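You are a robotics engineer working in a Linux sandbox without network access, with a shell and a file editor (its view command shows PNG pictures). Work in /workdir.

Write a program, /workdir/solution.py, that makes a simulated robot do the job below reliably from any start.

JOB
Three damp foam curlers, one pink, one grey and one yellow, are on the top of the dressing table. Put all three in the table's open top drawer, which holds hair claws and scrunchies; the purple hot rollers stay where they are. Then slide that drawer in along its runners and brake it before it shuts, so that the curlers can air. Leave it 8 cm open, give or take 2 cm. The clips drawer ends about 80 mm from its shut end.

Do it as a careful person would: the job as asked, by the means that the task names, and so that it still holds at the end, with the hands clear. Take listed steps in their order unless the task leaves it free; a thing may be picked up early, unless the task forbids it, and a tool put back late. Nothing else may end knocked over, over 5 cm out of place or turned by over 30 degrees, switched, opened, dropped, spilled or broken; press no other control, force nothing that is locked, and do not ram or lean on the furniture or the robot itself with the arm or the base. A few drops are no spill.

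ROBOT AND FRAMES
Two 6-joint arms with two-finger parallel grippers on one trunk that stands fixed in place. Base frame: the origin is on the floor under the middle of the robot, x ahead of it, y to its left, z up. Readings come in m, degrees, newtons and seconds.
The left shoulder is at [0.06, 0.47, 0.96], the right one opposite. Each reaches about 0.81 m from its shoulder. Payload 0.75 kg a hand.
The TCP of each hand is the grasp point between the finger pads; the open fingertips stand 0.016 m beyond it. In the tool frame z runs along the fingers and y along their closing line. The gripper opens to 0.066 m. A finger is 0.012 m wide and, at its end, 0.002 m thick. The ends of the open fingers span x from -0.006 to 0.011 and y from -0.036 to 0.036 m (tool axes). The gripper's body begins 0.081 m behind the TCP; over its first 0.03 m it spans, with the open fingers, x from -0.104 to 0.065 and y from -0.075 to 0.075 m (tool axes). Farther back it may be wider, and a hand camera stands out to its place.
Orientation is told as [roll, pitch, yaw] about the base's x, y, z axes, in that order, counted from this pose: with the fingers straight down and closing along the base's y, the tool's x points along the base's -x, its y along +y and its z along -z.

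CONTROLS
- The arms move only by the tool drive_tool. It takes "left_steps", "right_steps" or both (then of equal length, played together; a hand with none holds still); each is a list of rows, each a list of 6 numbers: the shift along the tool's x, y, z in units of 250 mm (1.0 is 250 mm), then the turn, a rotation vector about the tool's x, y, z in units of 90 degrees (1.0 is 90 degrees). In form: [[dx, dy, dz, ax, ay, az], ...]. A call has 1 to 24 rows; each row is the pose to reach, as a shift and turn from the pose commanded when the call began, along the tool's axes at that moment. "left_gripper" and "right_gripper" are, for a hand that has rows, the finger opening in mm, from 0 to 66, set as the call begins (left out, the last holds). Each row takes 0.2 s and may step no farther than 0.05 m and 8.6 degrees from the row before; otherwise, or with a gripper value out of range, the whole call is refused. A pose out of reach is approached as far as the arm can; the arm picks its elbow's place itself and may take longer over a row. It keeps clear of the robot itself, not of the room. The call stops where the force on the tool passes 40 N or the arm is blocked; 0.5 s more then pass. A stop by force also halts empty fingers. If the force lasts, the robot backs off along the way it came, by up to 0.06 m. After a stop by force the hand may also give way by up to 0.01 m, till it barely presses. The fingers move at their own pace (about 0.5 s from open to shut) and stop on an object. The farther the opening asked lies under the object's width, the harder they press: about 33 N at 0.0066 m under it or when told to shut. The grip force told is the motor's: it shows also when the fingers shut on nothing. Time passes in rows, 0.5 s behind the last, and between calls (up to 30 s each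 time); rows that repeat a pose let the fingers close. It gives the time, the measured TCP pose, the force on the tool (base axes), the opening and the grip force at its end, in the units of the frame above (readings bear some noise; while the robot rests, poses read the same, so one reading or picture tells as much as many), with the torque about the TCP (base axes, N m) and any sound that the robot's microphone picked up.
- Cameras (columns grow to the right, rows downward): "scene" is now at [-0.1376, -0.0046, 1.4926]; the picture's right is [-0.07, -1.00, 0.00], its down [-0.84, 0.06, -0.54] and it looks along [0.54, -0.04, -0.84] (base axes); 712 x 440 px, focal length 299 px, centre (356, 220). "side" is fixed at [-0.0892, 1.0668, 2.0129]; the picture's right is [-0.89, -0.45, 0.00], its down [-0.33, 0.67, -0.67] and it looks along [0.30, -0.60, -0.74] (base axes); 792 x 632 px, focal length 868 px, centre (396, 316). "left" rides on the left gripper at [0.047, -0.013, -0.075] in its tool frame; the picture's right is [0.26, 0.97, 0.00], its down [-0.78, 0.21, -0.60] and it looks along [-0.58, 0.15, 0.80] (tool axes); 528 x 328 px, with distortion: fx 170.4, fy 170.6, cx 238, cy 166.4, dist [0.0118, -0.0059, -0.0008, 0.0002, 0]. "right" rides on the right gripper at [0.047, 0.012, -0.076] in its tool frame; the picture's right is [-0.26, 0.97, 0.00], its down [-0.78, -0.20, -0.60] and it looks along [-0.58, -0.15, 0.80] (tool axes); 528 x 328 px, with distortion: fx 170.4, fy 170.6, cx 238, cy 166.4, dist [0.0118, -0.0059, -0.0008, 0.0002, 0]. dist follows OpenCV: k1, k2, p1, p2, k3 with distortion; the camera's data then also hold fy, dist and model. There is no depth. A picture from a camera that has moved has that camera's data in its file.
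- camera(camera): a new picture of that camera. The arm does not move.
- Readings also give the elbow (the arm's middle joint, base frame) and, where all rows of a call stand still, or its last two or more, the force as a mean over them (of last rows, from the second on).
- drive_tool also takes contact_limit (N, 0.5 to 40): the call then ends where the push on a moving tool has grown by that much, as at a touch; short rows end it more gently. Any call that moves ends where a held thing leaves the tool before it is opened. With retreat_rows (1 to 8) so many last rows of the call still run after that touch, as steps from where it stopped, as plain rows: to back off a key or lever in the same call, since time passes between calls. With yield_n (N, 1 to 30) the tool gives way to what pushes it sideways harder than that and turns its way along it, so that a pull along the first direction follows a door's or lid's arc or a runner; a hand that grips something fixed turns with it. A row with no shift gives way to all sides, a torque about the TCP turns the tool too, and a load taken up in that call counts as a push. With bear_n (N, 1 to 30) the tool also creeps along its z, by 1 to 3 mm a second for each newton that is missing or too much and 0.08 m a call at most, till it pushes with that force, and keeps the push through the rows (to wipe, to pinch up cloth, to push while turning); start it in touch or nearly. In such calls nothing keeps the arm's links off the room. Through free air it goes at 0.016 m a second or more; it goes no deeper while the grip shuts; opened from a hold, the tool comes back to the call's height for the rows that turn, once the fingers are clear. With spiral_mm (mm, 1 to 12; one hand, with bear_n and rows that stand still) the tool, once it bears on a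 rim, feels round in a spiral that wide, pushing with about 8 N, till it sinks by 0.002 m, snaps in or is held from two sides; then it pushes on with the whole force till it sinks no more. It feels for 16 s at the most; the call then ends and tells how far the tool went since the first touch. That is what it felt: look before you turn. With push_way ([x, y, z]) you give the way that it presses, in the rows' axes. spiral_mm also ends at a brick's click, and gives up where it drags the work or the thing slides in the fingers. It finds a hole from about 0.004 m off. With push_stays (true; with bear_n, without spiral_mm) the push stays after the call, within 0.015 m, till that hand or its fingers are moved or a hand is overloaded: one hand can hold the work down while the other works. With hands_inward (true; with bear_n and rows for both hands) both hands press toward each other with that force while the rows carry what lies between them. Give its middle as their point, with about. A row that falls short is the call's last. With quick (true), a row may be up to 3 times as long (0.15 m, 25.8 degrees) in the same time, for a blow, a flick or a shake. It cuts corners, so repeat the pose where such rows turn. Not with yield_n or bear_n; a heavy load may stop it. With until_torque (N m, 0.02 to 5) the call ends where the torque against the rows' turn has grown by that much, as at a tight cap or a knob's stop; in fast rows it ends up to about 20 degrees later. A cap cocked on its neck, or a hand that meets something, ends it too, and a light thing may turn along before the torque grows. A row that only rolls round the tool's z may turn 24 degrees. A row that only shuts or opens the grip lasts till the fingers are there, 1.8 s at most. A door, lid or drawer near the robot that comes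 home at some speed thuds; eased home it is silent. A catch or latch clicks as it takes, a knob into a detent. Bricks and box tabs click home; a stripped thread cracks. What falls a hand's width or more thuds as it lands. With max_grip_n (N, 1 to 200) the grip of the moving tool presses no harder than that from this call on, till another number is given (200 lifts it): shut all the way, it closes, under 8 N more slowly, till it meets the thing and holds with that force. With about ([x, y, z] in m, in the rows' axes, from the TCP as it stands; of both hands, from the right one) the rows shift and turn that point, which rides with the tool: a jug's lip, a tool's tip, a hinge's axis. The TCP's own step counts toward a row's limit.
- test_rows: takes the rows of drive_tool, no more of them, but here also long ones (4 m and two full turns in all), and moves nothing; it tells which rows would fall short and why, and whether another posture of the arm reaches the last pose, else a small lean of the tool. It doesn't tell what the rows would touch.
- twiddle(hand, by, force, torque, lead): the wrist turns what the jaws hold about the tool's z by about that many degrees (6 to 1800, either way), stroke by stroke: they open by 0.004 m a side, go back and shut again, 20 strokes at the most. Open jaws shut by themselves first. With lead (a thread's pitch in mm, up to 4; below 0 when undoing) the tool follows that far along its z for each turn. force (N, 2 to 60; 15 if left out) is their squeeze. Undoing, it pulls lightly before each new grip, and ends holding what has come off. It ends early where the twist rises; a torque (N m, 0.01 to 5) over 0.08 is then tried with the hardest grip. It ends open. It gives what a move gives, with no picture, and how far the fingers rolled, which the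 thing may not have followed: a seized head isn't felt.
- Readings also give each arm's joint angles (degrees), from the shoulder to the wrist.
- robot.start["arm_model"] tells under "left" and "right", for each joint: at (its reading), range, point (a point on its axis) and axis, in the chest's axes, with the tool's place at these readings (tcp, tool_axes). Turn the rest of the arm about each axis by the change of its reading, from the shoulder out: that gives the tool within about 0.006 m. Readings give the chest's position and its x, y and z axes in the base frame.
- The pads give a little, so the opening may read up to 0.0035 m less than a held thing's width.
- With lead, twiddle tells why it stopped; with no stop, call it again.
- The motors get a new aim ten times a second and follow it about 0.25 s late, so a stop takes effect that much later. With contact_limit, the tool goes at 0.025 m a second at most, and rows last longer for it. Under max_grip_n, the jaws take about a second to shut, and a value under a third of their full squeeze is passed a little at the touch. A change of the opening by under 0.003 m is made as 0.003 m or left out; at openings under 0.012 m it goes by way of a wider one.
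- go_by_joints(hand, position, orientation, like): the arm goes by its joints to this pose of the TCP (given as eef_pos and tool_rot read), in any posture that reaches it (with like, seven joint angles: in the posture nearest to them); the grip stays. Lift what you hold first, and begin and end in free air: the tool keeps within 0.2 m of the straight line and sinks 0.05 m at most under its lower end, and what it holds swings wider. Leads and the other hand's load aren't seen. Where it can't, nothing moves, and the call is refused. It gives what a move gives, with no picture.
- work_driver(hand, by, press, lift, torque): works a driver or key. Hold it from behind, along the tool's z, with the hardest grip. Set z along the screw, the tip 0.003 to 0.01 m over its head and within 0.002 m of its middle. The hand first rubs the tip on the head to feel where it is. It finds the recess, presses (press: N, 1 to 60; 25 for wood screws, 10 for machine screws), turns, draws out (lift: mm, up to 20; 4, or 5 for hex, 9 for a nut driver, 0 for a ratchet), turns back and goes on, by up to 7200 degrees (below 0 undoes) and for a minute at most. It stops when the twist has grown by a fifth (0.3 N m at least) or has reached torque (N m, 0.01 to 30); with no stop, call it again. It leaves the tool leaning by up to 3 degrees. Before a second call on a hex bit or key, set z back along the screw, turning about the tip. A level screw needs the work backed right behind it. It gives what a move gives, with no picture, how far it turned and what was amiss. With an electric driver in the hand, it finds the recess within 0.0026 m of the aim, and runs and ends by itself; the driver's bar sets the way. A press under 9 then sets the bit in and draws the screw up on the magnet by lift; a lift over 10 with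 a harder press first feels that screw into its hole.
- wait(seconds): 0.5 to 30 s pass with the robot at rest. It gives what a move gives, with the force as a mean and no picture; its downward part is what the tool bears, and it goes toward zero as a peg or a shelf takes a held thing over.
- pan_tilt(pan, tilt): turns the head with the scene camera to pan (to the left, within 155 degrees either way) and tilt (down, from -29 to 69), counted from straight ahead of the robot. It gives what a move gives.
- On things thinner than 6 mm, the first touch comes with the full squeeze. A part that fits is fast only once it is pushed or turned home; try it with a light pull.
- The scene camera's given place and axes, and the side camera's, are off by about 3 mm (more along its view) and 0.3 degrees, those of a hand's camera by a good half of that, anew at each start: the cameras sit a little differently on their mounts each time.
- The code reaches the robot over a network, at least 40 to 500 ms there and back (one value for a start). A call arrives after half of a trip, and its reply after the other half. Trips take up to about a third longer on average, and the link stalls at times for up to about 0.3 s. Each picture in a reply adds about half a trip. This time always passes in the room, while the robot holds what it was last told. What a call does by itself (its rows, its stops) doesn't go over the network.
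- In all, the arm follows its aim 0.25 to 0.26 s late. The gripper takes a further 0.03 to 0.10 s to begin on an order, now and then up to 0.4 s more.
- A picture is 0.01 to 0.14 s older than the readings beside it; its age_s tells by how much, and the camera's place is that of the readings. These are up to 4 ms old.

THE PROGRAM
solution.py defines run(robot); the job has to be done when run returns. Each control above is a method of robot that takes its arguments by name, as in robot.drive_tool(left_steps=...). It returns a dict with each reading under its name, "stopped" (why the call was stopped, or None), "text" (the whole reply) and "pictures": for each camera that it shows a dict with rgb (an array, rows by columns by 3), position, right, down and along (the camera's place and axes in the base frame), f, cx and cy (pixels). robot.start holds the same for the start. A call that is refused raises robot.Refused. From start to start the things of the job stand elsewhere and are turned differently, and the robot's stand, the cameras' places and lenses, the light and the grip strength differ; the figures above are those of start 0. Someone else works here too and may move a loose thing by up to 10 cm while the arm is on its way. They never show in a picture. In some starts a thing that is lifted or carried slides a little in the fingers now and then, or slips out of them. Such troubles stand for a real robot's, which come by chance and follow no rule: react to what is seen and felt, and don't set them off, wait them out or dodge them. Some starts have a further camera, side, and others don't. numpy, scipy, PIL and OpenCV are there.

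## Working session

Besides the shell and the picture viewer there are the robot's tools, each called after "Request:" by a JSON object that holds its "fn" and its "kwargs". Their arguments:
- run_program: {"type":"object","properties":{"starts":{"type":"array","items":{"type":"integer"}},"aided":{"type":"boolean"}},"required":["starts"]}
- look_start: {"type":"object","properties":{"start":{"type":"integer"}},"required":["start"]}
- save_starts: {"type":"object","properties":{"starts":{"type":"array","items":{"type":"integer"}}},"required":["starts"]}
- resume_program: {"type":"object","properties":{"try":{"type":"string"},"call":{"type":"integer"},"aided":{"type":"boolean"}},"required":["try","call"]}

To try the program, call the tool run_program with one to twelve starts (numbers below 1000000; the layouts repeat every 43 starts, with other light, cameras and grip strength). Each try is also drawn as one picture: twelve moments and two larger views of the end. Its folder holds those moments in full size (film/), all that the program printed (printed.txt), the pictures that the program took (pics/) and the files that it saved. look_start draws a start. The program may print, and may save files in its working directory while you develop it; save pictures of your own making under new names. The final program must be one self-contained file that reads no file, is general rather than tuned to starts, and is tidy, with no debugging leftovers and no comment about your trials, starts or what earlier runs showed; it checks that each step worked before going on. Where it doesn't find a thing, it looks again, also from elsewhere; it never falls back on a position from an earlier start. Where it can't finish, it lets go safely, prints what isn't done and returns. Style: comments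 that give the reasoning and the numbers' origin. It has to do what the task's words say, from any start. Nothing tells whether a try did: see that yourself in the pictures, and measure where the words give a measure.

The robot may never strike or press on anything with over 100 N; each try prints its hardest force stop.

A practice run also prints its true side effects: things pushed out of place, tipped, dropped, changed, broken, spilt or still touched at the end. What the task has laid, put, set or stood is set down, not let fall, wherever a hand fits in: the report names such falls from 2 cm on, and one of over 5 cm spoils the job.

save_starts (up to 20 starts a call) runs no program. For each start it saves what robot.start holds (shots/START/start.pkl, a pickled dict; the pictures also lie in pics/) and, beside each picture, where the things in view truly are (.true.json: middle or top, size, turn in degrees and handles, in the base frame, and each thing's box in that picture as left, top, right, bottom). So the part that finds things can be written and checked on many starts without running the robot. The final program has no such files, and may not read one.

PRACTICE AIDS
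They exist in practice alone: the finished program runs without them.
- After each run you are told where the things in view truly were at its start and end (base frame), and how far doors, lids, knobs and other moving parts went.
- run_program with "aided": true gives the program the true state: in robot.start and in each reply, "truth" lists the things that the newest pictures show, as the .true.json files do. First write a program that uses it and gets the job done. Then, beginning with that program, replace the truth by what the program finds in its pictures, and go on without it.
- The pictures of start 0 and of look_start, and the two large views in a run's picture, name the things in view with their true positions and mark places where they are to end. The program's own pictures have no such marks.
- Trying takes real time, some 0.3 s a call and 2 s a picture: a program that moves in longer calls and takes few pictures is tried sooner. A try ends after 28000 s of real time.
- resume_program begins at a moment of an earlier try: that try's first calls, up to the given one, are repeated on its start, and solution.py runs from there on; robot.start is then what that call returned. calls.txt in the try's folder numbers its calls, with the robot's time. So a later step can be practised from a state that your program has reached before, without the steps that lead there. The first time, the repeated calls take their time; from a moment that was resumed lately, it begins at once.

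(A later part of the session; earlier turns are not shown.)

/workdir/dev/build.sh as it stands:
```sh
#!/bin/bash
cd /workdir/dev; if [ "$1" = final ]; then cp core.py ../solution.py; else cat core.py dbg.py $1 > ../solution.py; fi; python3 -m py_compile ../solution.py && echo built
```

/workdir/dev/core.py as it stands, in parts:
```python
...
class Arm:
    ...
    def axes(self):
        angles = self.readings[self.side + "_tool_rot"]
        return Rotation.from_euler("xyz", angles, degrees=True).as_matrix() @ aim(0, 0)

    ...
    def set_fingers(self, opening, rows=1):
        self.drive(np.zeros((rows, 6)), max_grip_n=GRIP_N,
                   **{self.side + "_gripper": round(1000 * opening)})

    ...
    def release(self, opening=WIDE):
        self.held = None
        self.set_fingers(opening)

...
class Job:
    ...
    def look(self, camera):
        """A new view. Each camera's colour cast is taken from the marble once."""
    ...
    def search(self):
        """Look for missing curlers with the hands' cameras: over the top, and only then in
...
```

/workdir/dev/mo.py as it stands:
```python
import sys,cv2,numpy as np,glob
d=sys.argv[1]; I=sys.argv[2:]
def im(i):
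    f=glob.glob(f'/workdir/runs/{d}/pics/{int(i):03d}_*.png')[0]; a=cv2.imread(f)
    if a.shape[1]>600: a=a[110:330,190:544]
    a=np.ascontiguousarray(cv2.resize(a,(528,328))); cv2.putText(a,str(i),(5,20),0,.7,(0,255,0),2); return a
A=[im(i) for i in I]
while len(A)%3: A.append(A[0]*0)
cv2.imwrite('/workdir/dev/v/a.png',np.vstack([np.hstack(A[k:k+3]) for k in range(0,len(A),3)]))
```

Request:
{"fn": "resume_program", "kwargs": {"try": "035_start224371", "call": 173, "aided": true}}

```text
start 224371: the program ran to its end; ended at 416 s after 88 calls; force stops 3, the hardest at 46 N; side effects: none; picture: runs/036_start224371/film.png
truly, at the start (base frame, m): foam curler middle [0.701, 0.138, 0.891], turned 22.0 degrees; clips drawer top [0.566, -0.16, 0.665], turned -94.0 degrees; foam curler middle [0.576, 0.235, 0.891], turned 80.0 degrees; foam curler middle [0.656, 0.306, 0.891], turned -97.0 degrees; clips drawer middle [0.498, -0.155, 0.699], slid to 0.21 (shut 0.0, open 0.385); makeup brush middle [0.565, -0.051, 0.866], turned -94.0 degrees; nail polish cap middle [0.582, -0.231, 0.902], turned -94.0 degrees; nail polish bottle middle [0.582, -0.231, 0.879], turned -94.0 degrees; scrunchie middle [0.387, -0.072, 0.675], turned -96.0 degrees; scrunchie middle [0.377, -0.173, 0.675], turned -91.0 degrees; hair claw middle [0.385, 0.017, 0.688], turned -99.0 degrees; hair claw jaw middle [0.426, 0.014, 0.68], turned to -0.0 degrees (shut 0.0, open 42.0); hair claw middle [0.444, 0.014, 0.688], turned -93.0 degrees
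truly, at the end (base frame, m): foam curler middle [0.538, -0.197, 0.696], turned -65.0 degrees; foam curler middle [0.544, -0.111, 0.696], turned -115.0 degrees; foam curler middle [0.539, -0.156, 0.696], turned 107.0 degrees; clips drawer middle [0.602, -0.162, 0.699], slid to 0.1061 (shut 0.0, open 0.385); hairbrush middle [0.528, -0.628, 0.88], turned -91.0 degrees; wax warmer dial middle [0.63, -0.684, 0.904], turned to 0.0 degrees (shut 0.0, open 180.0)
truly, parts that move: clips drawer slides from 0 (shut) to 385 (open) mm: 210 at the start, 106.1 to 210 on the way, 106.1 at the end; hair claw jaw turns from 0 (shut) to 42 (open) degrees: -0 at the start, -0 to -0 on the way, -0 at the end; wax warmer dial turns from 0 (shut) to 180 (open) degrees: 0 at the start, 0 to 0 on the way, 0 at the end; battery cover turns from 0 (shut) to 100 (open) degrees: -0 at the start, -0 to -0 on the way, -0 at the end; mirror light key slides from 0 (shut) to 2 (open) mm: -0 at the start, -0 to -0 on the way, -0 at the end; hot roller switch turns from -8 (shut) to 8 (open) degrees: -8 at the start, -8 to -8 on the way, -8 at the end; makeup mirror head turns from 0 (shut) to 40 (open) degrees: 0 at the start, 0 to 0 on the way, 0 at the end; hair dryer switch slides from 0 (shut) to 16 (open) mm: -0 at the start, -0 to -0 on the way, -0 at the end
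```

```bash
cd /workdir/dev; cut -c1-200 ../runs/036_start224371/trace.txt | grep -v find_resting | head -100
```

```text
  [pic 0 scene] 
     find_table (array([ 491.5, -150.2]), -4.3, 0.2082) 
  [pic 1 scene] 
     find_table (array([ 492.1, -149.3]), -4.4, 0.2083) 
309.4 r fingers (0,) 0.0659 0.0 5.2 
313.4 r reach_before_drawer<slide_drawer at [-227   -7  919] err [-3.9 -7.2  1.3] 1deg F [ -5 -14   0] op 0.0 q [ 65   8 107 -16  60  77] 
314.4 r reach_before_drawer<slide_drawer at [-227    6  876] err [-4.3  6.5 -2.5] 1deg F [1 2 5] op 0.0 q [ 66  13 110 -18  51  81] 
315.9 r lower<reach_before_drawer at [-232    0  853] err [0.9 0.8 0.4] 0deg F [2 2 6] op 0.0 q [ 66  15 112 -19  48  83] 
317.2 r lower<reach_before_drawer at [-232    0  832] err [ 1.2  0.4 -0.8] 0deg F [0 2 6] op 0.0 q [ 66  18 113 -20  44  84] 
318.6 r lower<reach_before_drawer at [-231    0  810] err [ 0.4 -0.5 -0.2] 0deg F [0 3 6] op 0.0 q [ 66  21 114 -21  41  86] 
320.4 r slide_drawer<do at [-206    0  807] err [-0.6  0.5 -0.2] 0deg F [0 3 6] op 0.0 q [ 66  22 114 -33  39  96] 
  [pic 2 scene] 
     find_opening 0.2084 
322.3 r slide_drawer<do at [-182    0  805] err [ 1.5 -0.8  0.9] 0deg F [-3 -3  5] op 0.0 q [ 66  24 114 -47  40 107] 
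  [pic 3 scene] 
     find_opening None 
324.2 r slide_drawer<do at [-165    2  803] err [ 9.1  3.3 -2.6] 1deg F [-9  0  6] op 0.0 q [ 67  27 115 -61  41 120] 
  [pic 4 scene] 
     find_opening None 
326.1 r slide_drawer<do at [-143    1  802] err [ 5.2 -0.5  1.2] 1deg F [-13  -7   3] op 0.0 q [ 67  30 115 -74  46 131] 
  [pic 5 scene] [0.1719]
     find_opening None 
328.0 r slide_drawer<do at [-165   -6  795] err [-4.4 -8.7 13.2] 2deg F [ -2  -2 -10] op 0.0 q [ 57  27 108 -22  41  79] 
329.8 r slide_drawer<do at [-144   -4  807] err [ 3.6  2.1 -1.9] 1deg F [ 2 12 -6] op 0.0 q [ 57  25 110 -32  38  87] 
  [pic 6 scene] 
     find_opening None 
331.7 r slide_drawer<do at [-124    0  817] err [ -1.2   4.2 -11.6] 1deg F [-14  -7   2] op 0.0 q [ 58  25 110 -46  37  98] 
  [pic 7 scene] [0.1518]
     find_opening None 
333.6 r slide_drawer<do at [-97   1 813] err [-6.1  1.7 -3.6] 1deg F [-18 -14  10] op 0.0 q [ 58  29 109 -64  38 113] 
  [pic 8 scene] [0.1248]
     find_opening None 
335.3 r slide_drawer<do at [-84   2 808] err [-1.4  1.8 -0.6] 1deg F [-17 -11  10] op 0.0 q [ 58  31 109 -72  40 121] 
  [pic 9 scene] [0.1123]
     find_opening None 
336.8 r slide_drawer<do at [-78   2 807] err [ 0.7  0.1 -0.7] 0deg F [-17  -9  10] op 0.0 q [ 58  33 108 -77  42 125] 
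  [pic 10 scene] 
     find_opening None 
338.8 r slide_drawer<do at [-123   -5  798] err [-0.3 -8.8 19.6] 3deg F [-2 -1 -9] op 0.0 q [ 52  29 101 -20  44  71] 
340.1 r rise<park at [-121   -8  917] err [-1.1 -2.2  3.2] 0deg F [ 0  0 -8] op 0.0 q [ 52  17  95 -15  61  63] 
344.1 r park<slide_drawer at [-201 -470 1128] err [ 4.8 -3.4  1.9] 3deg F [ -7   6 -11] op 0.0 q [-36 -21  98   3 103 -36] 
  [pic 11 scene] [0.1062]
     find_opening None 
  [pic 12 scene] [0.1062]
     find_table (array([ 491.2, -151.8]), -4.4, 0.1052) 
347.9 r fingers (0,) 0.0659 0.0 5.3 
351.9 r reach_before_drawer<slide_drawer at [-129   -8  917] err [ 1.6 -8.3  2.2] 1deg F [ -9 -12   0] op 0.0 q [ 52  15  98 -14  59  63] 
352.9 r reach_before_drawer<slide_drawer at [-124    6  877] err [-5.   6.1 -3.6] 1deg F [2 3 6] op 0.0 q [ 53  20  99 -16  52  66] 
354.2 r lower<reach_before_drawer at [-127    2  856] err [-0.9  2.4 -0.2] 0deg F [0 2 5] op 0.0 q [ 53  22 101 -17  49  67] 
355.6 r lower<reach_before_drawer at [-129   -1  835] err [ 0.9 -1.  -1.1] 0deg F [1 3 6] op 0.0 q [ 52  24 103 -17  46  68] 
357.0 r lower<reach_before_drawer at [-128    0  813] err [0.2 0.4 0.8] 0deg F [0 3 6] op 0.0 q [ 52  26 103 -18  42  69] 
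358.0 r lower<reach_before_drawer at [-126    0  806] err [-1.2 -0.3  0.3] 0deg F [2 3 5] op 0.0 q [ 52  27 103 -19  42  70] 
359.4 r slide_drawer<do at [-110    0  806] err [1.1 0.2 0.6] 0deg F [1 3 5] op 0.0 q [ 52  28 103 -27  39  76] 
  [pic 13 scene] [0.1062]
     find_opening 0.1047 
360.9 r slide_drawer<do at [-93   0 807] err [-0.1 -0.4 -0.6] 0deg F [1 4 6] op 0.0 q [ 52  29 104 -36  38  84] 
  [pic 14 scene] [0.1062]
     find_opening None 
362.4 r slide_drawer<do at [-83  -1 806] err [-0.2 -0.9  0.8] 0deg F [1 2 4] op 0.0 q [ 52  29 104 -41  37  88] 
  [pic 15 scene] [0.1062]
     find_opening None 
363.9 r slide_drawer<do at [-131   -7  796] err [ 8.5 -6.3 19.1] 2deg F [ 3  3 -9] op 0.0 q [ 52  28 104 -18  42  70] 
365.5 r rise<park at [-132   -7  919] err [ 1.  -0.4  0.3] 0deg F [ 0  0 -8] op 0.0 q [ 52  16  97 -14  61  63] 
369.4 r park<slide_drawer at [-199 -466 1126] err [ 3.5 -1.3  3.5] 3deg F [ -7   6 -10] op 0.0 q [-36 -21  99   2 102 -35] 
  [pic 16 scene] [0.1062]
     find_opening 0.1048 
370.3 r fingers (0,) 0.0659 0.0 4.7 
374.3 r reach_before_drawer<slide_drawer at [-132   -9  918] err [ 4.6 -9.2  0.7] 1deg F [ -9 -13   0] op 0.0 q [ 52  15  98 -15  59  63] 
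375.3 r reach_before_drawer<slide_drawer at [-122    6  878] err [-6.2  6.8 -3.8] 1deg F [2 3 6] op 0.0 q [ 52  20  98 -16  52  66] 
376.7 r lower<reach_before_drawer at [-126    0  855] err [-0.9 -0.1  1. ] 0deg F [1 3 6] op 0.0 q [ 52  21 102 -16  48  67] 
378.1 r lower<reach_before_drawer at [-126    0  834] err [-1.1  0.2 -0.6] 0deg F [2 3 5] op 0.0 q [ 52  24 102 -17  46  68] 
379.4 r lower<reach_before_drawer at [-127    0  812] err [-0.4 -0.6  0.5] 0deg F [2 3 6] op 0.0 q [ 52  26 103 -18  42  70] 
380.2 r lower<reach_before_drawer at [-127   -1  806] err [-0.4 -1.4  0.1] 0deg F [4 2 6] op 0.0 q [ 52  27 103 -18  42  70] 
381.6 r slide_drawer<do at [-110   -1  805] err [ 1.  -0.   1.2] 0deg F [1 0 6] op 0.0 q [ 52  28 104 -26  39  76] 
  [pic 17 scene] [0.1062]
     find_opening 0.1046 
383.2 r slide_drawer<do at [-93   0 807] err [ 0.   2.1 -0.5] 0deg F [2 2 6] op 0.0 q [ 52  29 104 -35  37  83] 
  [pic 18 scene] [0.1062]
     find_opening None 
384.7 r slide_drawer<do at [-83  -1 807] err [-0.6 -1.9 -0.2] 0deg F [0 0 6] op 0.0 q [ 52  29 104 -41  37  88] 
  [pic 19 scene] [0.1062]
     find_opening None 
386.2 r slide_drawer<do at [-79   0 806] err [ 2.4  1.  -1.3] 0deg F [-1  2  6] op 0.0 q [ 52  30 104 -45  36  92] 
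  [pic 20 scene] [0.1062]
     find_opening None 
387.9 r slide_drawer<do at [-132   -7  794] err [10.2 -7.7 20.1] 3deg F [-1 -2 -9] op 0.0 q [ 52  28 104 -18  43  69] 
389.5 r rise<park at [-131  -10  920] err [-0.7 -2.4 -0.5] 0deg F [ -1   0 -10] op 0.0 q [ 52  15  97 -14  61  62] 
393.5 r park<slide_drawer at [-199 -466 1126] err [ 3.6 -1.5  3.8] 3deg F [ -7   6 -12] op 0.0 q [-36 -21  99   3 102 -35] 
  [pic 21 scene] 
     find_opening 0.1039 
394.4 r fingers (0,) 0.0659 0.0 5.2 
398.4 r reach_before_drawer<slide_drawer at [-131   -9  916] err [ 5.2 -9.   1.7] 1deg F [ -9 -13   0] op 0.0 q [ 52  15  98 -14  59  63] 
399.4 r reach_before_drawer<slide_drawer at [-122    6  878] err [-6.1  6.2 -4.5] 1deg F [3 2 6] op 0.0 q [ 52  20  99 -16  52  66] 
400.7 r lower<reach_before_drawer at [-127    2  856] err [0.3 2.3 0.2] 1deg F [0 1 5] op 0.0 q [ 52  22 101 -16  48  66] 
402.1 r lower<reach_before_drawer at [-127    0  833] err [ 1.1 -0.1  0.4] 0deg F [2 4 6] op 0.0 q [ 52  24 103 -17  45  68] 
403.5 r lower<reach_before_drawer at [-127   -1  810] err [ 0.4 -1.5  0.9] 0deg F [0 2 4] op 0.0 q [ 52  27 103 -18  42  70] 
405.2 r slide_drawer<do at [-110   -1  807] err [ 0.4 -0.2 -0.3] 1deg F [0 0 5] op 0.0 q [ 52  28 103 -26  40  76] 
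  [pic 22 scene] 
     find_opening 0.1044 
406.7 r slide_drawer<do at [-92   0 808] err [-1.7  1.3 -0.5] 1deg F [2 3 5] op 0.0 q [ 52  29 104 -35  37  83] 
```

```bash
cd /workdir/dev; python3 - <<'EOF'
import re,glob,numpy as np
for f in sorted(glob.glob('../runs/0[23][0-9]_*/trace.txt')):
    if int(f.split('/')[2][:3])<22: continue
    seq=[];u=None;last=None
    for l in open(f):
        if 'slide_drawer<do' in l:
            u=int(re.search(r'at \[\s*(-?\d+)',l).group(1)); side=l.split()[1]
        elif 'find_opening' in l and u is not None:
            o=l.split()[1]
            if o!='None':
                o=float(o)*1000
                if last and o<last-3: seq.append(round(31-o-u))
                last=o
            else: seq.append(None)
            u=None
    if seq: print(f.split('/')[2],side,seq)
EOF
sed -n 36,92p ../runs/035_start224371/calls.txt | awk '{printf "%s:%s:%s  ", $1,$2,substr($4,1,3)}'; echo; echo; ls ../runs/035_start296213/pics | grep png | tr '\n' ' '; echo; sed -n 1,110p ../runs/035_start296213/calls.txt | awk '{printf "%s:%s:%s  ", $1,$2,substr($4,1,3)}'
```

```text
022_start2207 r [None, 27, 30, 22, 27, 29, None, None]
029_start500002 r [21, 21, 20, 21, 20, 22, 22, 22]
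029_start500007 r [20, 20, 23, 20, 21, 22, 21]
029_start500034 l [25, 27, None, 25, None, None, 25]
029_start500053 r [None, 20, 22, 20, None, 21, 23, 23, None, 62]
029_start500087 r [21, 21, 22, None, 23, 23, 25]
029_start500103 r [None, 21, 23, 21, None, 20, None, None, None, 65]
029_start500108 r [24, 26, 28, 27, 28, None, 28, 29]
029_start96 l [17, 19, 16, 18, 18, 18]
034_start602053 l [24, 26, 23, 25, 24, 25, 26]
034_start602377 l [28, 29, 30, 28, 30, 30, 28]
034_start602684 l [20, 21, 20, 20, 21, 22, 22]
034_start602976 l [None, 23, 24, None, 22, None, None, 22]
034_start603259 l [20, 23, 19, 20, 19, 21, 20]
034_start603562 r [27, 31, 34, 27, 32, 25, None, None, None, None, 31]
034_start603865 r [27, 30, 27, 30, None, 29, 30]
034_start604173 r [32, 34, 36, 32, 34, 36]
036_start224371 r [None, None, None, None, None, None, None, None, None, 36, None, None, None, None, None, None]
36:57.1:dri  37:58.7:dri  38:62.2:dri  39:66.0:dri  40:70.6:dri  41:70.7:cam  42:72.6:dri  43:74.4:dri  44:75.8:dri  45:77.2:dri  46:78.5:dri  47:79.9:dri  48:81.0:dri  49:83.6:dri  50:84.3:dri  51:86.1:dri  52:87.7:dri  53:89.0:dri  54:90.4:dri  55:91.8:dri  56:93.2:dri  57:94.5:dri  58:97.1:dri  59:98.0:dri  60:100.0:dri  61:101.4:dri  62:102.8:dri  63:104.2:dri  64:105.5:dri  65:106.9:dri  66:108.3:dri  67:109.3:dri  68:110.3:dri  69:112.2:dri  70:114.6:dri  71:118.7:dri  72:123.1:dri  73:123.2:cam  74:128.7:dri  75:129.6:dri  76:129.7:cam  77:132.0:dri  78:132.1:cam  79:133.6:dri  80:133.6:cam  81:134.7:dri  82:134.8:cam  83:139.5:dri  84:141.1:dri  85:142.2:dri  86:145.4:dri  87:147.6:dri  88:151.4:dri  89:155.0:dri  90:155.9:dri  91:159.7:dri  92:159.8:cam  

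000_left.png 000_right.png 000_scene.png 000_side.png 005_scene.png 007_scene.png 011_left.png 013_left.png 016_left.png 018_left.png 031_right.png 033_right.png 035_right.png 037_right.png 040_right.png 053_right.png 072_scene.png 076_left.png 078_left.png 080_left.png 082_left.png 095_right.png 097_right.png 100_right.png 102_right.png 104_right.png 118_scene.png 121_left.png 123_left.png 126_left.png 128_left.png 140_right.png 142_right.png 144_right.png 146_right.png 148_right.png 159_right.png 175_scene.png 177_left.png 179_left.png 181_left.png 185_right.png 187_right.png 198_scene.png 200_scene.png 202_scene.png 204_scene.png 207_scene.png 209_scene.png 211_scene.png 213_scene.png 216_scene.png 218_scene.png 220_scene.png 222_scene.png 224_scene.png 226_scene.png 230_scene.png 
1:3.8:dri  2:7.6:dri  3:8.8:pan  4:8.9:cam  5:10.7:pan  6:10.8:cam  7:16.1:dri  8:17.1:dri  9:17.2:cam  10:19.9:dri  11:20.1:cam  12:21.4:dri  13:21.6:cam  14:22.7:dri  15:22.8:cam  16:28.6:dri  17:30.2:dri  18:31.5:dri  19:33.9:dri  20:36.6:dri  21:40.8:dri  22:44.2:dri  23:48.1:dri  24:48.2:cam  25:49.7:dri  26:49.8:cam  27:51.0:dri  28:51.1:cam  29:52.6:dri  30:52.7:cam  31:54.0:dri  32:54.1:cam  33:61.3:dri  34:63.7:dri  35:65.7:dri  36:66.7:dri  37:68.3:dri  38:72.0:dri  39:75.8:dri  40:80.5:dri  41:80.6:cam  42:82.7:dri  43:84.6:dri  44:86.0:dri  45:87.5:dri  46:88.9:dri  47:90.3:dri  48:91.8:dri  49:93.2:dri  50:94.3:dri  51:95.3:dri  52:97.3:dri  53:99.8:dri  54:103.6:dri  55:108.1:dri  56:108.2:cam  57:113.8:dri  58:114.9:dri  59:115.0:cam  60:117.0:dri  61:117.1:cam  62:118.5:dri  63:118.6:cam  64:119.8:dri  65:119.9:cam  66:124.7:dri  67:126.3:dri  68:127.5:dri  69:129.0:dri  70:131.3:dri  71:135.2:dri  72:138.8:dri  73:139.8:dri  74:143.9:dri  75:144.0:cam  76:145.4:dri  77:145.6:cam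  78:147.0:dri  79:147.1:cam  80:148.5:dri  81:148.6:cam  82:149.9:dri  83:150.0:cam  84:157.2:dri  85:159.1:dri  86:160.9:dri  87:162.4:dri  88:164.5:dri  89:168.1:dri  90:171.9:dri  91:173.4:dri  92:177.4:dri  93:182.1:dri  94:182.2:cam  95:187.4:dri  96:188.4:dri  97:188.6:cam  98:190.3:dri  99:190.5:cam  100:191.9:dri  101:192.0:cam  102:193.4:dri  103:193.5:cam  104:198.3:dri  105:199.9:dri  106:201.7:dri  107:204.9:dri  108:207.2:dri  109:210.9:dri  110:214.3:dri  
```

View /workdir/runs/035_start296213/film.png

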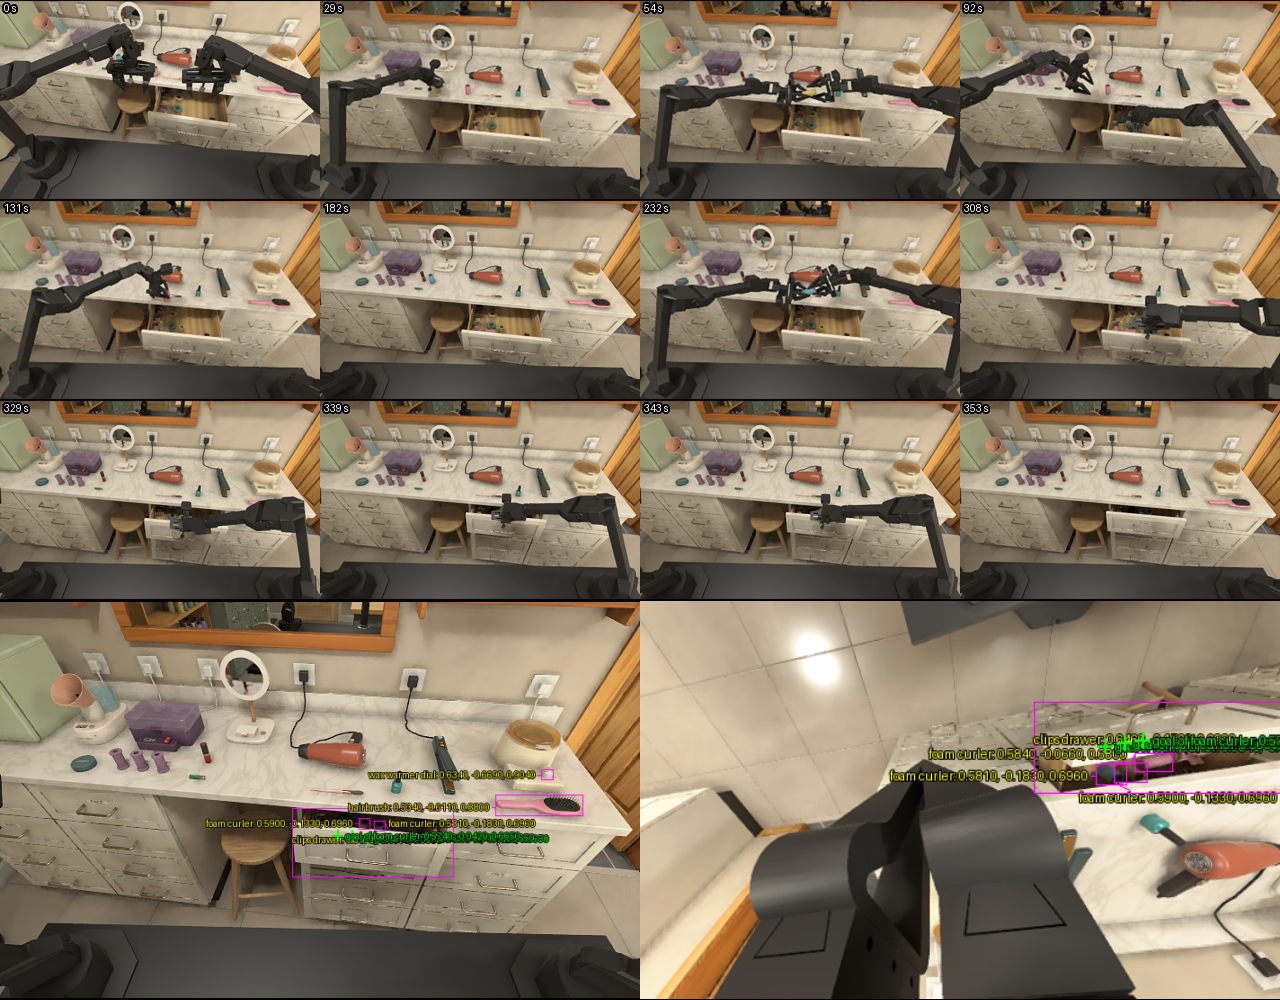

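```bash
cd /workdir/dev; python3 mo.py 035_start296213 82 95 97 100 102 104 40 148 187
cat > x7.py <<'EOF'

def _run(robot):
    j=Job(robot)
    r=j.readings
    print({k:r[k] for k in r if 'opening' in k or 'grip' in k or 'eef' in k or 'rot' in k or 'ft_force' in k}); 
    for c in ('left','right','side','scene'):
        try: j.look(c)
        except Exception as e: print(c, e); continue
        for t in _S['truth']:
            if t['name']=='foam curler' and t['centre'][2]>.95:
                print(c, t['centre'], t['tilt'], [(a.side,(t['centre']-a.position)@a.axes*1000) for a in j.arms])
EOF
./build.sh x7.py
```

```text
built
```

View /workdir/dev/v/a.png

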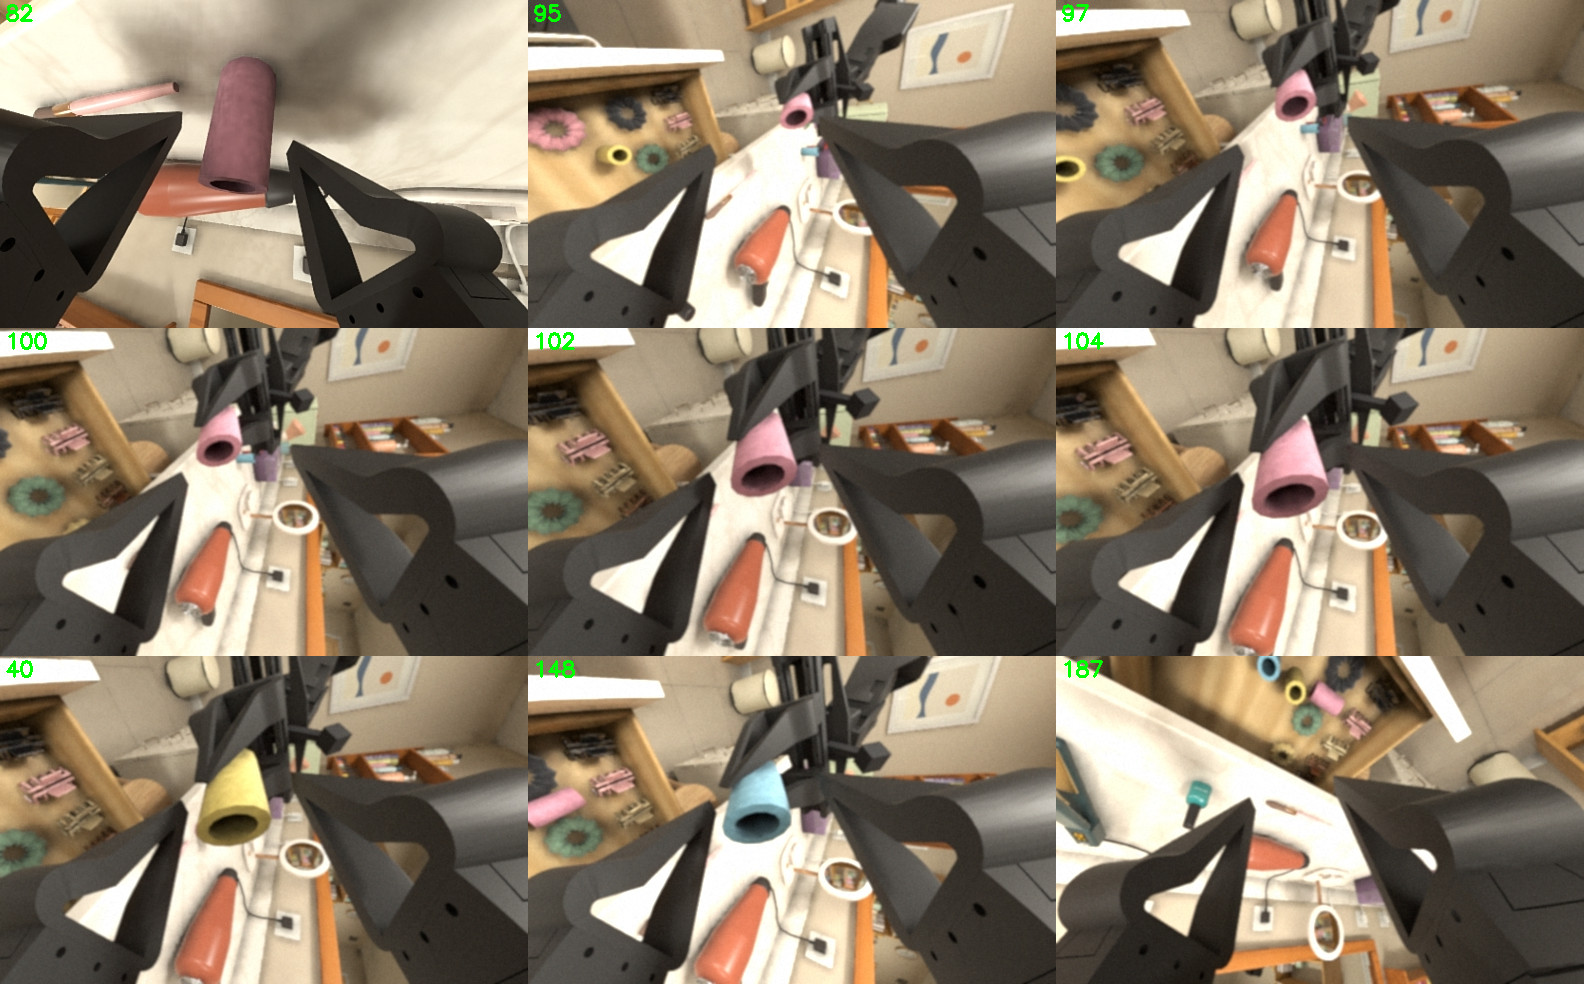

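Request:
{"fn": "resume_program", "kwargs": {"try": "035_start296213", "call": 87, "aided": true}}

```text
start 296213: the program ran to its end; ended at 163 s after 4 calls; force stops 0; side effects: curler was dropped, not set down; picture: runs/037_start296213/film.png
truly, at the start (base frame, m): foam curler middle [0.607, 0.088, 0.891], turned 154.0 degrees; clips drawer top [0.583, -0.143, 0.665], turned -96.0 degrees; foam curler middle [0.615, 0.273, 0.891], turned 169.0 degrees; foam curler middle [0.709, 0.333, 0.891], turned -13.0 degrees; clips drawer middle [0.515, -0.137, 0.699], slid to 0.21 (shut 0.0, open 0.385); nail polish cap middle [0.597, -0.215, 0.902], turned -96.0 degrees; makeup brush middle [0.585, -0.035, 0.866], turned -96.0 degrees; nail polish bottle middle [0.597, -0.215, 0.879], turned -96.0 degrees; scrunchie middle [0.394, -0.152, 0.675], turned -92.0 degrees; scrunchie middle [0.406, -0.051, 0.675], turned -98.0 degrees; hair claw jaw middle [0.403, -0.265, 0.68], turned to -0.0 degrees (shut 0.0, open 42.0); hair claw jaw middle [0.389, 0.041, 0.68], turned to -0.0 degrees (shut 0.0, open 42.0); hair claw middle [0.406, 0.038, 0.688], turned -100.0 degrees; hair claw middle [0.42, -0.269, 0.688], turned -104.0 degrees
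truly, at the end (base frame, m): 
truly, parts that move: clips drawer slides from 0 (shut) to 385 (open) mm: 210 at the start, 210 to 210 on the way, 210 at the end; hair claw jaw turns from 0 (shut) to 42 (open) degrees: -0 at the start, -0 to -0 on the way, -0 at the end; hair claw jaw turns from 0 (shut) to 42 (open) degrees: -0 at the start, -0 to -0 on the way, -0 at the end; wax warmer dial turns from 0 (shut) to 180 (open) degrees: 0 at the start, 0 to 0 on the way, 0 at the end; battery cover turns from 0 (shut) to 100 (open) degrees: -0 at the start, -0 to -0 on the way, -0 at the end; mirror light key slides from 0 (shut) to 2 (open) mm: -0 at the start, -0 to -0 on the way, -0 at the end; hot roller switch turns from -8 (shut) to 8 (open) degrees: -8 at the start, -8 to -8 on the way, -8 at the end; makeup mirror head turns from 0 (shut) to 40 (open) degrees: 0 at the start, 0 to 0 on the way, 0 at the end
{'left_eef_pos': [0.4256, -0.0311, 1.0009], 'left_tool_rot': [-1.2, 74.6, 87.5], 'left_ft_force': [-3.7, -1.4, 1.2], 'left_opening': 0.0644, 'left_grip_force': 0.0, 'right_eef_pos': [0.4724, -0.06, 1.022], 'right_tool_rot': [73.1, -2.9, -12.2], 'right_ft_force': [-3.1, -8.3, -2.3], 'right_opening': 0.0221, 'right_grip_force': 8.1}
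```

```bash
cd /workdir/dev; cat > x7.py <<'EOF'

def _run(robot):
    j=Job(robot); g,t_=j.arms
    def show(tag):
        r=j.readings
        print(tag,{k:r[k] for k in r if 'opening' in k or 'grip' in k or 'eef' in k or 'ft_force' in k}, r['stopped']); 
        for c in ('left','right','scene'):
            j.look(c)
        for t in _S['truth']:
            if t['name']=='foam curler' and t['centre'][2]>.95:
                print('   ', t['centre'], t['tilt'], [(a.side,(t['centre']-a.position)@a.axes*1000) for a in j.arms])
    show('gripped')
    for k in range(2):
        g.set_fingers(g.opening+.0035,rows=4); show('ease')
    g.release(); show('released')
EOF
./build.sh x7.py
```

```text
built
```

Request:
{"fn": "resume_program", "kwargs": {"try": "035_start296213", "call": 84, "aided": true}}

```text
start 296213: the program ran to its end; ended at 166 s after 15 calls; force stops 0; side effects: curler was dropped, not set down; picture: runs/038_start296213/film.png
truly, at the start (base frame, m): foam curler middle [0.607, 0.088, 0.891], turned 154.0 degrees; clips drawer top [0.583, -0.143, 0.665], turned -96.0 degrees; foam curler middle [0.615, 0.273, 0.891], turned 169.0 degrees; foam curler middle [0.709, 0.333, 0.891], turned -13.0 degrees; clips drawer middle [0.515, -0.137, 0.699], slid to 0.21 (shut 0.0, open 0.385); nail polish cap middle [0.597, -0.215, 0.902], turned -96.0 degrees; makeup brush middle [0.585, -0.035, 0.866], turned -96.0 degrees; nail polish bottle middle [0.597, -0.215, 0.879], turned -96.0 degrees; scrunchie middle [0.394, -0.152, 0.675], turned -92.0 degrees; scrunchie middle [0.406, -0.051, 0.675], turned -98.0 degrees; hair claw jaw middle [0.403, -0.265, 0.68], turned to -0.0 degrees (shut 0.0, open 42.0); hair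 claw jaw middle [0.389, 0.041, 0.68], turned to -0.0 degrees (shut 0.0, open 42.0); hair claw middle [0.406, 0.038, 0.688], turned -100.0 degrees; hair claw middle [0.42, -0.269, 0.688], turned -104.0 degrees
truly, at the end (base frame, m): 
truly, parts that move: clips drawer slides from 0 (shut) to 385 (open) mm: 210 at the start, 210 to 210 on the way, 210 at the end; hair claw jaw turns from 0 (shut) to 42 (open) degrees: -0 at the start, -0 to -0 on the way, -0 at the end; hair claw jaw turns from 0 (shut) to 42 (open) degrees: -0 at the start, -0 to -0 on the way, -0 at the end; wax warmer dial turns from 0 (shut) to 180 (open) degrees: 0 at the start, 0 to 0 on the way, 0 at the end; battery cover turns from 0 (shut) to 100 (open) degrees: -0 at the start, -0 to -0 on the way, -0 at the end; mirror light key slides from 0 (shut) to 2 (open) mm: -0 at the start, -0 to -0 on the way, -0 at the end; hot roller switch turns from -8 (shut) to 8 (open) degrees: -8 at the start, -8 to -8 on the way, -8 at the end; makeup mirror head turns from 0 (shut) to 40 (open) degrees: 0 at the start, 0 to 0 on the way, 0 at the end
gripped {'left_eef_pos': [0.4362, -0.0249, 1.0012], 'left_ft_force': [7.0, -5.6, -5.6], 'left_opening': 0.0207, 'left_grip_force': 8.7, 'right_eef_pos': [0.4625, -0.0512, 1.0253], 'right_ft_force': [-7.9, -6.8, -0.5], 'right_opening': 0.0313, 'right_grip_force': 8.1} None
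ease {'left_eef_pos': [0.4352, -0.0254, 1.0009], 'left_ft_force': [-4.3, 3.4, 0.0], 'left_opening': 0.0251, 'left_grip_force': 4.5, 'right_eef_pos': [0.4639, -0.0526, 1.0225], 'right_ft_force': [-7.4, -4.6, -0.4], 'right_opening': 0.0258, 'right_grip_force': 6.7} None
ease {'left_eef_pos': [0.4354, -0.0253, 1.0011], 'left_ft_force': [-2.0, 1.9, -0.8], 'left_opening': 0.0299, 'left_grip_force': 2.3, 'right_eef_pos': [0.4656, -0.0534, 1.0214], 'right_ft_force': [-5.2, -5.6, 0.5], 'right_opening': 0.0221, 'right_grip_force': 8.6} None
released {'left_eef_pos': [0.4261, -0.0307, 1.0005], 'left_ft_force': [-7.1, 2.1, 0.4], 'left_opening': 0.0649, 'left_grip_force': 0.0, 'right_eef_pos': [0.4734, -0.0598, 1.0217], 'right_ft_force': [2.5, -5.3, -0.8], 'right_opening': 0.0221, 'right_grip_force': 8.1} None
```

```bash
cd /workdir/dev; ls ../runs/038_start296213/pics | grep png | tr '\n' ' '
```

```text
108_left.png 109_right.png 110_scene.png 112_left.png 113_right.png 114_scene.png 116_left.png 117_right.png 118_scene.png 120_left.png 121_right.png 122_scene.png 
```

```bash
cd /workdir/dev; python3 mo.py 038_start296213 108 109 110 112 113 114 116 117 118 120 121 122
```

```text
(no output)
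```

View /workdir/dev/v/a.png

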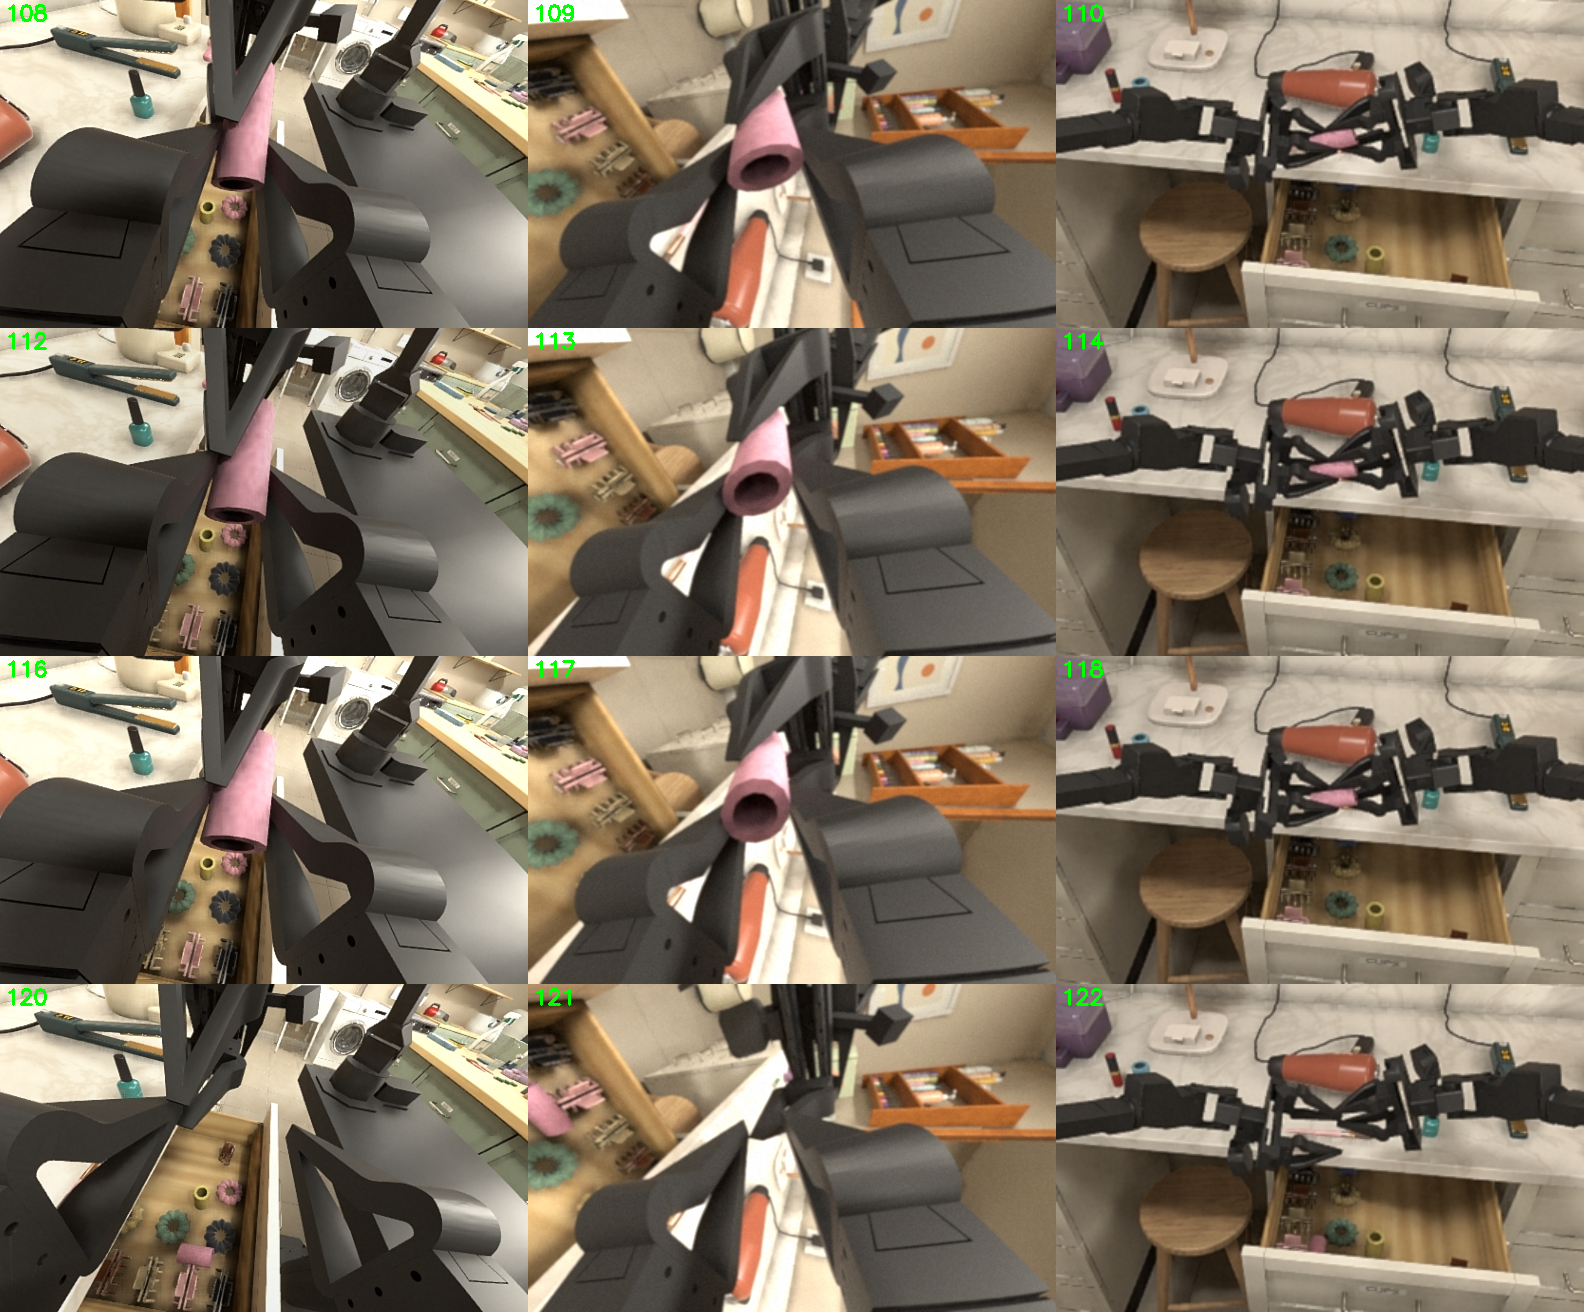

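```bash
cd /workdir/dev; cat herr.py | head -50; cat common.py | head -40; cat > x8.py <<'EOF'

# experiment: pictures and truth with the hand over the mouth
def _run(robot):
    j=Job(robot)
    a=min(j.arms,key=lambda a:a.opening)
    for c in (a.side,'scene'):
        j.look(c)
        for t in _S['truth']:
            if t['name']=='foam curler' and np.linalg.norm(t['centre']-a.position)<.07:
                print(c, t['centre'], t['tilt'], a.side, (t['centre']-a.position)*1000, a.axes[:,2]*14)
EOF
./build.sh x8.py; sed -n 36,75p ../runs/035_start238992/calls.txt | awk '{printf "%s:%s:%s  ", $1,$2,substr($4,1,3)}'
```

```text
from common import *
from scipy.optimize import least_squares
from scipy.spatial.transform import Rotation as Ro
import itertools
np.set_printoptions(precision=1,suppress=True)
def corners(t):
    c=np.array(list(itertools.product([-.5,.5],repeat=3)))*t['size']
    return Ro.from_euler('z',t['yaw'],degrees=True).apply(c)+t['centre']
for s in starts()[:24]:
    d,th=load(s)
    for h in ('left','right','scene'):
        p=d['pictures'][h]; H,W=p['rgb'].shape[:2]
        T=[t for t in json.load(open(f'../shots/{s}/pics/000_{h}.true.json'))['things'] if 'box' in t and 'size' in t and max(t['size'])<0.08 and min(t['box'])>1 and t['box'][2]<W-2 and t['box'][3]<H-2]
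        if len(T)<4: continue
        def res(x):
            R=Ro.from_rotvec(x[:3]); q=dict(p)
            for k in ('right','down','along'): q[k]=R.apply(p[k])
            q['position']=p['position']+x[3:]
            r=[]
            for t in T:
                uv=proj(q,corners(t)); b=np.r_[uv.min(0),uv.max(0)]-t['box']; r+=list((b[:2]+b[2:])/2)
            return np.r_[r,x[3:]/0.02]
        o=least_squares(res,np.zeros(6))
        if h!='scene' or s<5: print(s,h,len(T),np.degrees(o.x[:3]),o.x[3:]*1000,'rms %.2f'%np.sqrt(np.mean(o.fun**2)),d.get(h+'_joint angles'))
import pickle, json, glob, os, numpy as np
def load(s):
    d=pickle.load(open(f'/workdir/shots/{s}/start.pkl','rb'))
    th={}
    for f in glob.glob(f'/workdir/shots/{s}/pics/*.true.json'):
        for t in json.load(open(f))['things']:
            key=(t['name'],tuple(t.get('centre',t.get('top'))))
            th[key]=t
    return d,list(th.values())
def starts():
    return sorted(int(x) for x in os.listdir('/workdir/shots'))
def frame(th):
    """origin: handle at start (z=0); u: into table; v: left"""
    h=[t for t in th if t['name']=='clips drawer' and 'handles' in t][0]
    tp=[t for t in th if t['name']=='clips drawer' and 'top' in t][0]
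    o=np.array(h['handles'][0]); u=np.array(tp['top'])-o; u[2]=0; u/=np.linalg.norm(u); o[2]=0
    return o,np.array([u,[-u[1],u[0],0],[0,0,1]])
import cv2
def proj(p,P):
    P=np.asarray(P,float); d=P-p['position']
    z=d@p['along']; x=d@p['right']/z; y=d@p['down']/z
    if 'dist' in p:
        k1,k2,p1,p2,k3=p['dist']; r=x*x+y*y; g=1+k1*r+k2*r*r+k3*r**3
        x,y=x*g+2*p1*x*y+p2*(r+2*x*x), y*g+p1*(r+2*y*y)+2*p2*x*y
    return np.stack([p['cx']+p['f']*x,p['cy']+p.get('fy',p['f'])*y],-1)
def samp(im,uv):
    return cv2.remap(im,uv[...,0].astype('f4'),uv[...,1].astype('f4'),cv2.INTER_LINEAR)
def runlog(r):
    f=glob.glob(f'/workdir/runs/{int(r):03d}_*/log.pkl')[0]; L=pickle.load(open(f,'rb'))
    for d in L:
        d['cam'],d['p']=list(d['pictures'].items())[0]
        if d['p']['rgb'].ndim<3: d['p']['rgb']=cv2.imdecode(d['p']['rgb'],1)
    return L
def rl(r,s):
    L=pickle.load(open(f'/workdir/runs/{r:03d}_start{s}/log.pkl','rb'))
    for d in L:
        d['cam'],d['p']=list(d['pictures'].items())[0]; d['p']['rgb']=cv2.imdecode(d['p']['rgb'],1)
    W={d['cam']:d['white'] for d in L if d['white'] is not None}
    for d in L: d['white']=W.get(d['cam'])
    return L
built
36:65.6:dri  37:67.3:dri  38:71.0:dri  39:74.8:dri  40:79.5:dri  41:79.7:cam  42:81.6:dri  43:83.7:dri  44:85.2:dri  45:86.7:dri  46:88.4:dri  47:89.9:dri  48:91.4:dri  49:92.9:dri  50:94.0:dri  51:96.1:dri  52:98.6:dri  53:102.9:dri  54:107.0:dri  55:107.2:cam  56:113.4:dri  57:114.5:dri  58:114.7:cam  59:116.9:dri  60:117.1:cam  61:118.6:dri  62:118.8:cam  63:120.1:dri  64:120.3:cam  65:125.6:dri  66:127.3:dri  67:129.1:dri  68:131.1:dri  69:133.3:dri  70:137.0:dri  71:140.7:dri  72:141.8:dri  73:145.3:dri  74:145.5:cam  75:146.8:dri  
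```

Request:
{"fn": "resume_program", "kwargs": {"try": "035_start224371", "call": 42, "aided": true}}

```text
start 224371: the program ran to its end; ended at 73 s after 2 calls; force stops 0; side effects: curler is still touched; picture: runs/039_start224371/film.png
truly, at the start (base frame, m): foam curler middle [0.701, 0.138, 0.891], turned 22.0 degrees; clips drawer top [0.566, -0.16, 0.665], turned -94.0 degrees; foam curler middle [0.576, 0.235, 0.891], turned 80.0 degrees; foam curler middle [0.656, 0.306, 0.891], turned -97.0 degrees; clips drawer middle [0.498, -0.155, 0.699], slid to 0.21 (shut 0.0, open 0.385); makeup brush middle [0.565, -0.051, 0.866], turned -94.0 degrees; nail polish cap middle [0.582, -0.231, 0.902], turned -94.0 degrees; nail polish bottle middle [0.582, -0.231, 0.879], turned -94.0 degrees; scrunchie middle [0.387, -0.072, 0.675], turned -96.0 degrees; scrunchie middle [0.377, -0.173, 0.675], turned -91.0 degrees; hair claw middle [0.385, 0.017, 0.688], turned -99.0 degrees; hair claw jaw middle [0.426, 0.014, 0.68], turned to -0.0 degrees (shut 0.0, open 42.0); hair claw middle [0.444, 0.014, 0.688], turned -93.0 degrees
truly, at the end (base frame, m): foam curler middle [0.701, 0.138, 0.891], turned 22.0 degrees; clips drawer top [0.566, -0.16, 0.665], turned -94.0 degrees; foam curler middle [0.425, -0.101, 0.913], turned -120.0 degrees; foam curler middle [0.656, 0.306, 0.891], turned -97.0 degrees; clips drawer middle [0.498, -0.155, 0.699], slid to 0.21 (shut 0.0, open 0.385); makeup brush middle [0.565, -0.051, 0.866], turned -94.0 degrees; nail polish cap middle [0.582, -0.231, 0.902], turned -94.0 degrees; nail polish bottle middle [0.582, -0.231, 0.879], turned -94.0 degrees; scrunchie middle [0.387, -0.072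, 0.675], turned -96.0 degrees; scrunchie middle [0.487, -0.079, 0.675], turned -98.0 degrees; scrunchie middle [0.377, -0.173, 0.675], turned -91.0 degrees; hair claw jaw middle [0.426, 0.014, 0.68], turned to -0.0 degrees (shut 0.0, open 42.0); hair claw middle [0.444, 0.014, 0.688], turned -93.0 degrees; hair claw middle [0.385, 0.017, 0.688], turned -99.0 degrees; hair claw jaw middle [0.49, 0.009, 0.68], turned to -0.0 degrees (shut 0.0, open 42.0); hair claw jaw middle [0.367, 0.02, 0.68], turned to -0.0 degrees (shut 0.0, open 42.0)
truly, parts that move: clips drawer slides from 0 (shut) to 385 (open) mm: 210 at the start, 210 to 210 on the way, 210 at the end; hair claw jaw turns from 0 (shut) to 42 (open) degrees: -0 at the start, -0 to -0 on the way, -0 at the end; wax warmer dial turns from 0 (shut) to 180 (open) degrees: 0 at the start, 0 to 0 on the way, 0 at the end; battery cover turns from 0 (shut) to 100 (open) degrees: -0 at the start, -0 to -0 on the way, -0 at the end; mirror light key slides from 0 (shut) to 2 (open) mm: -0 at the start, -0 to -0 on the way, -0 at the end; hot roller switch turns from -8 (shut) to 8 (open) degrees: -8 at the start, -8 to -8 on the way, -8 at the end; makeup mirror head turns from 0 (shut) to 40 (open) degrees: 0 at the start, 0 to 0 on the way, 0 at the end; hair dryer switch slides from 0 (shut) to 16 (open) mm: -0 at the start, -0 to -0 on the way, -0 at the end
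right [0.424, -0.101, 0.913] 163 right [  1.9   8.1 -12.8] [  3.3  -0.2 -13.6]
scene [0.425, -0.101, 0.913] 162 right [  2.9   8.1 -12.8] [  3.3  -0.2 -13.6]
```

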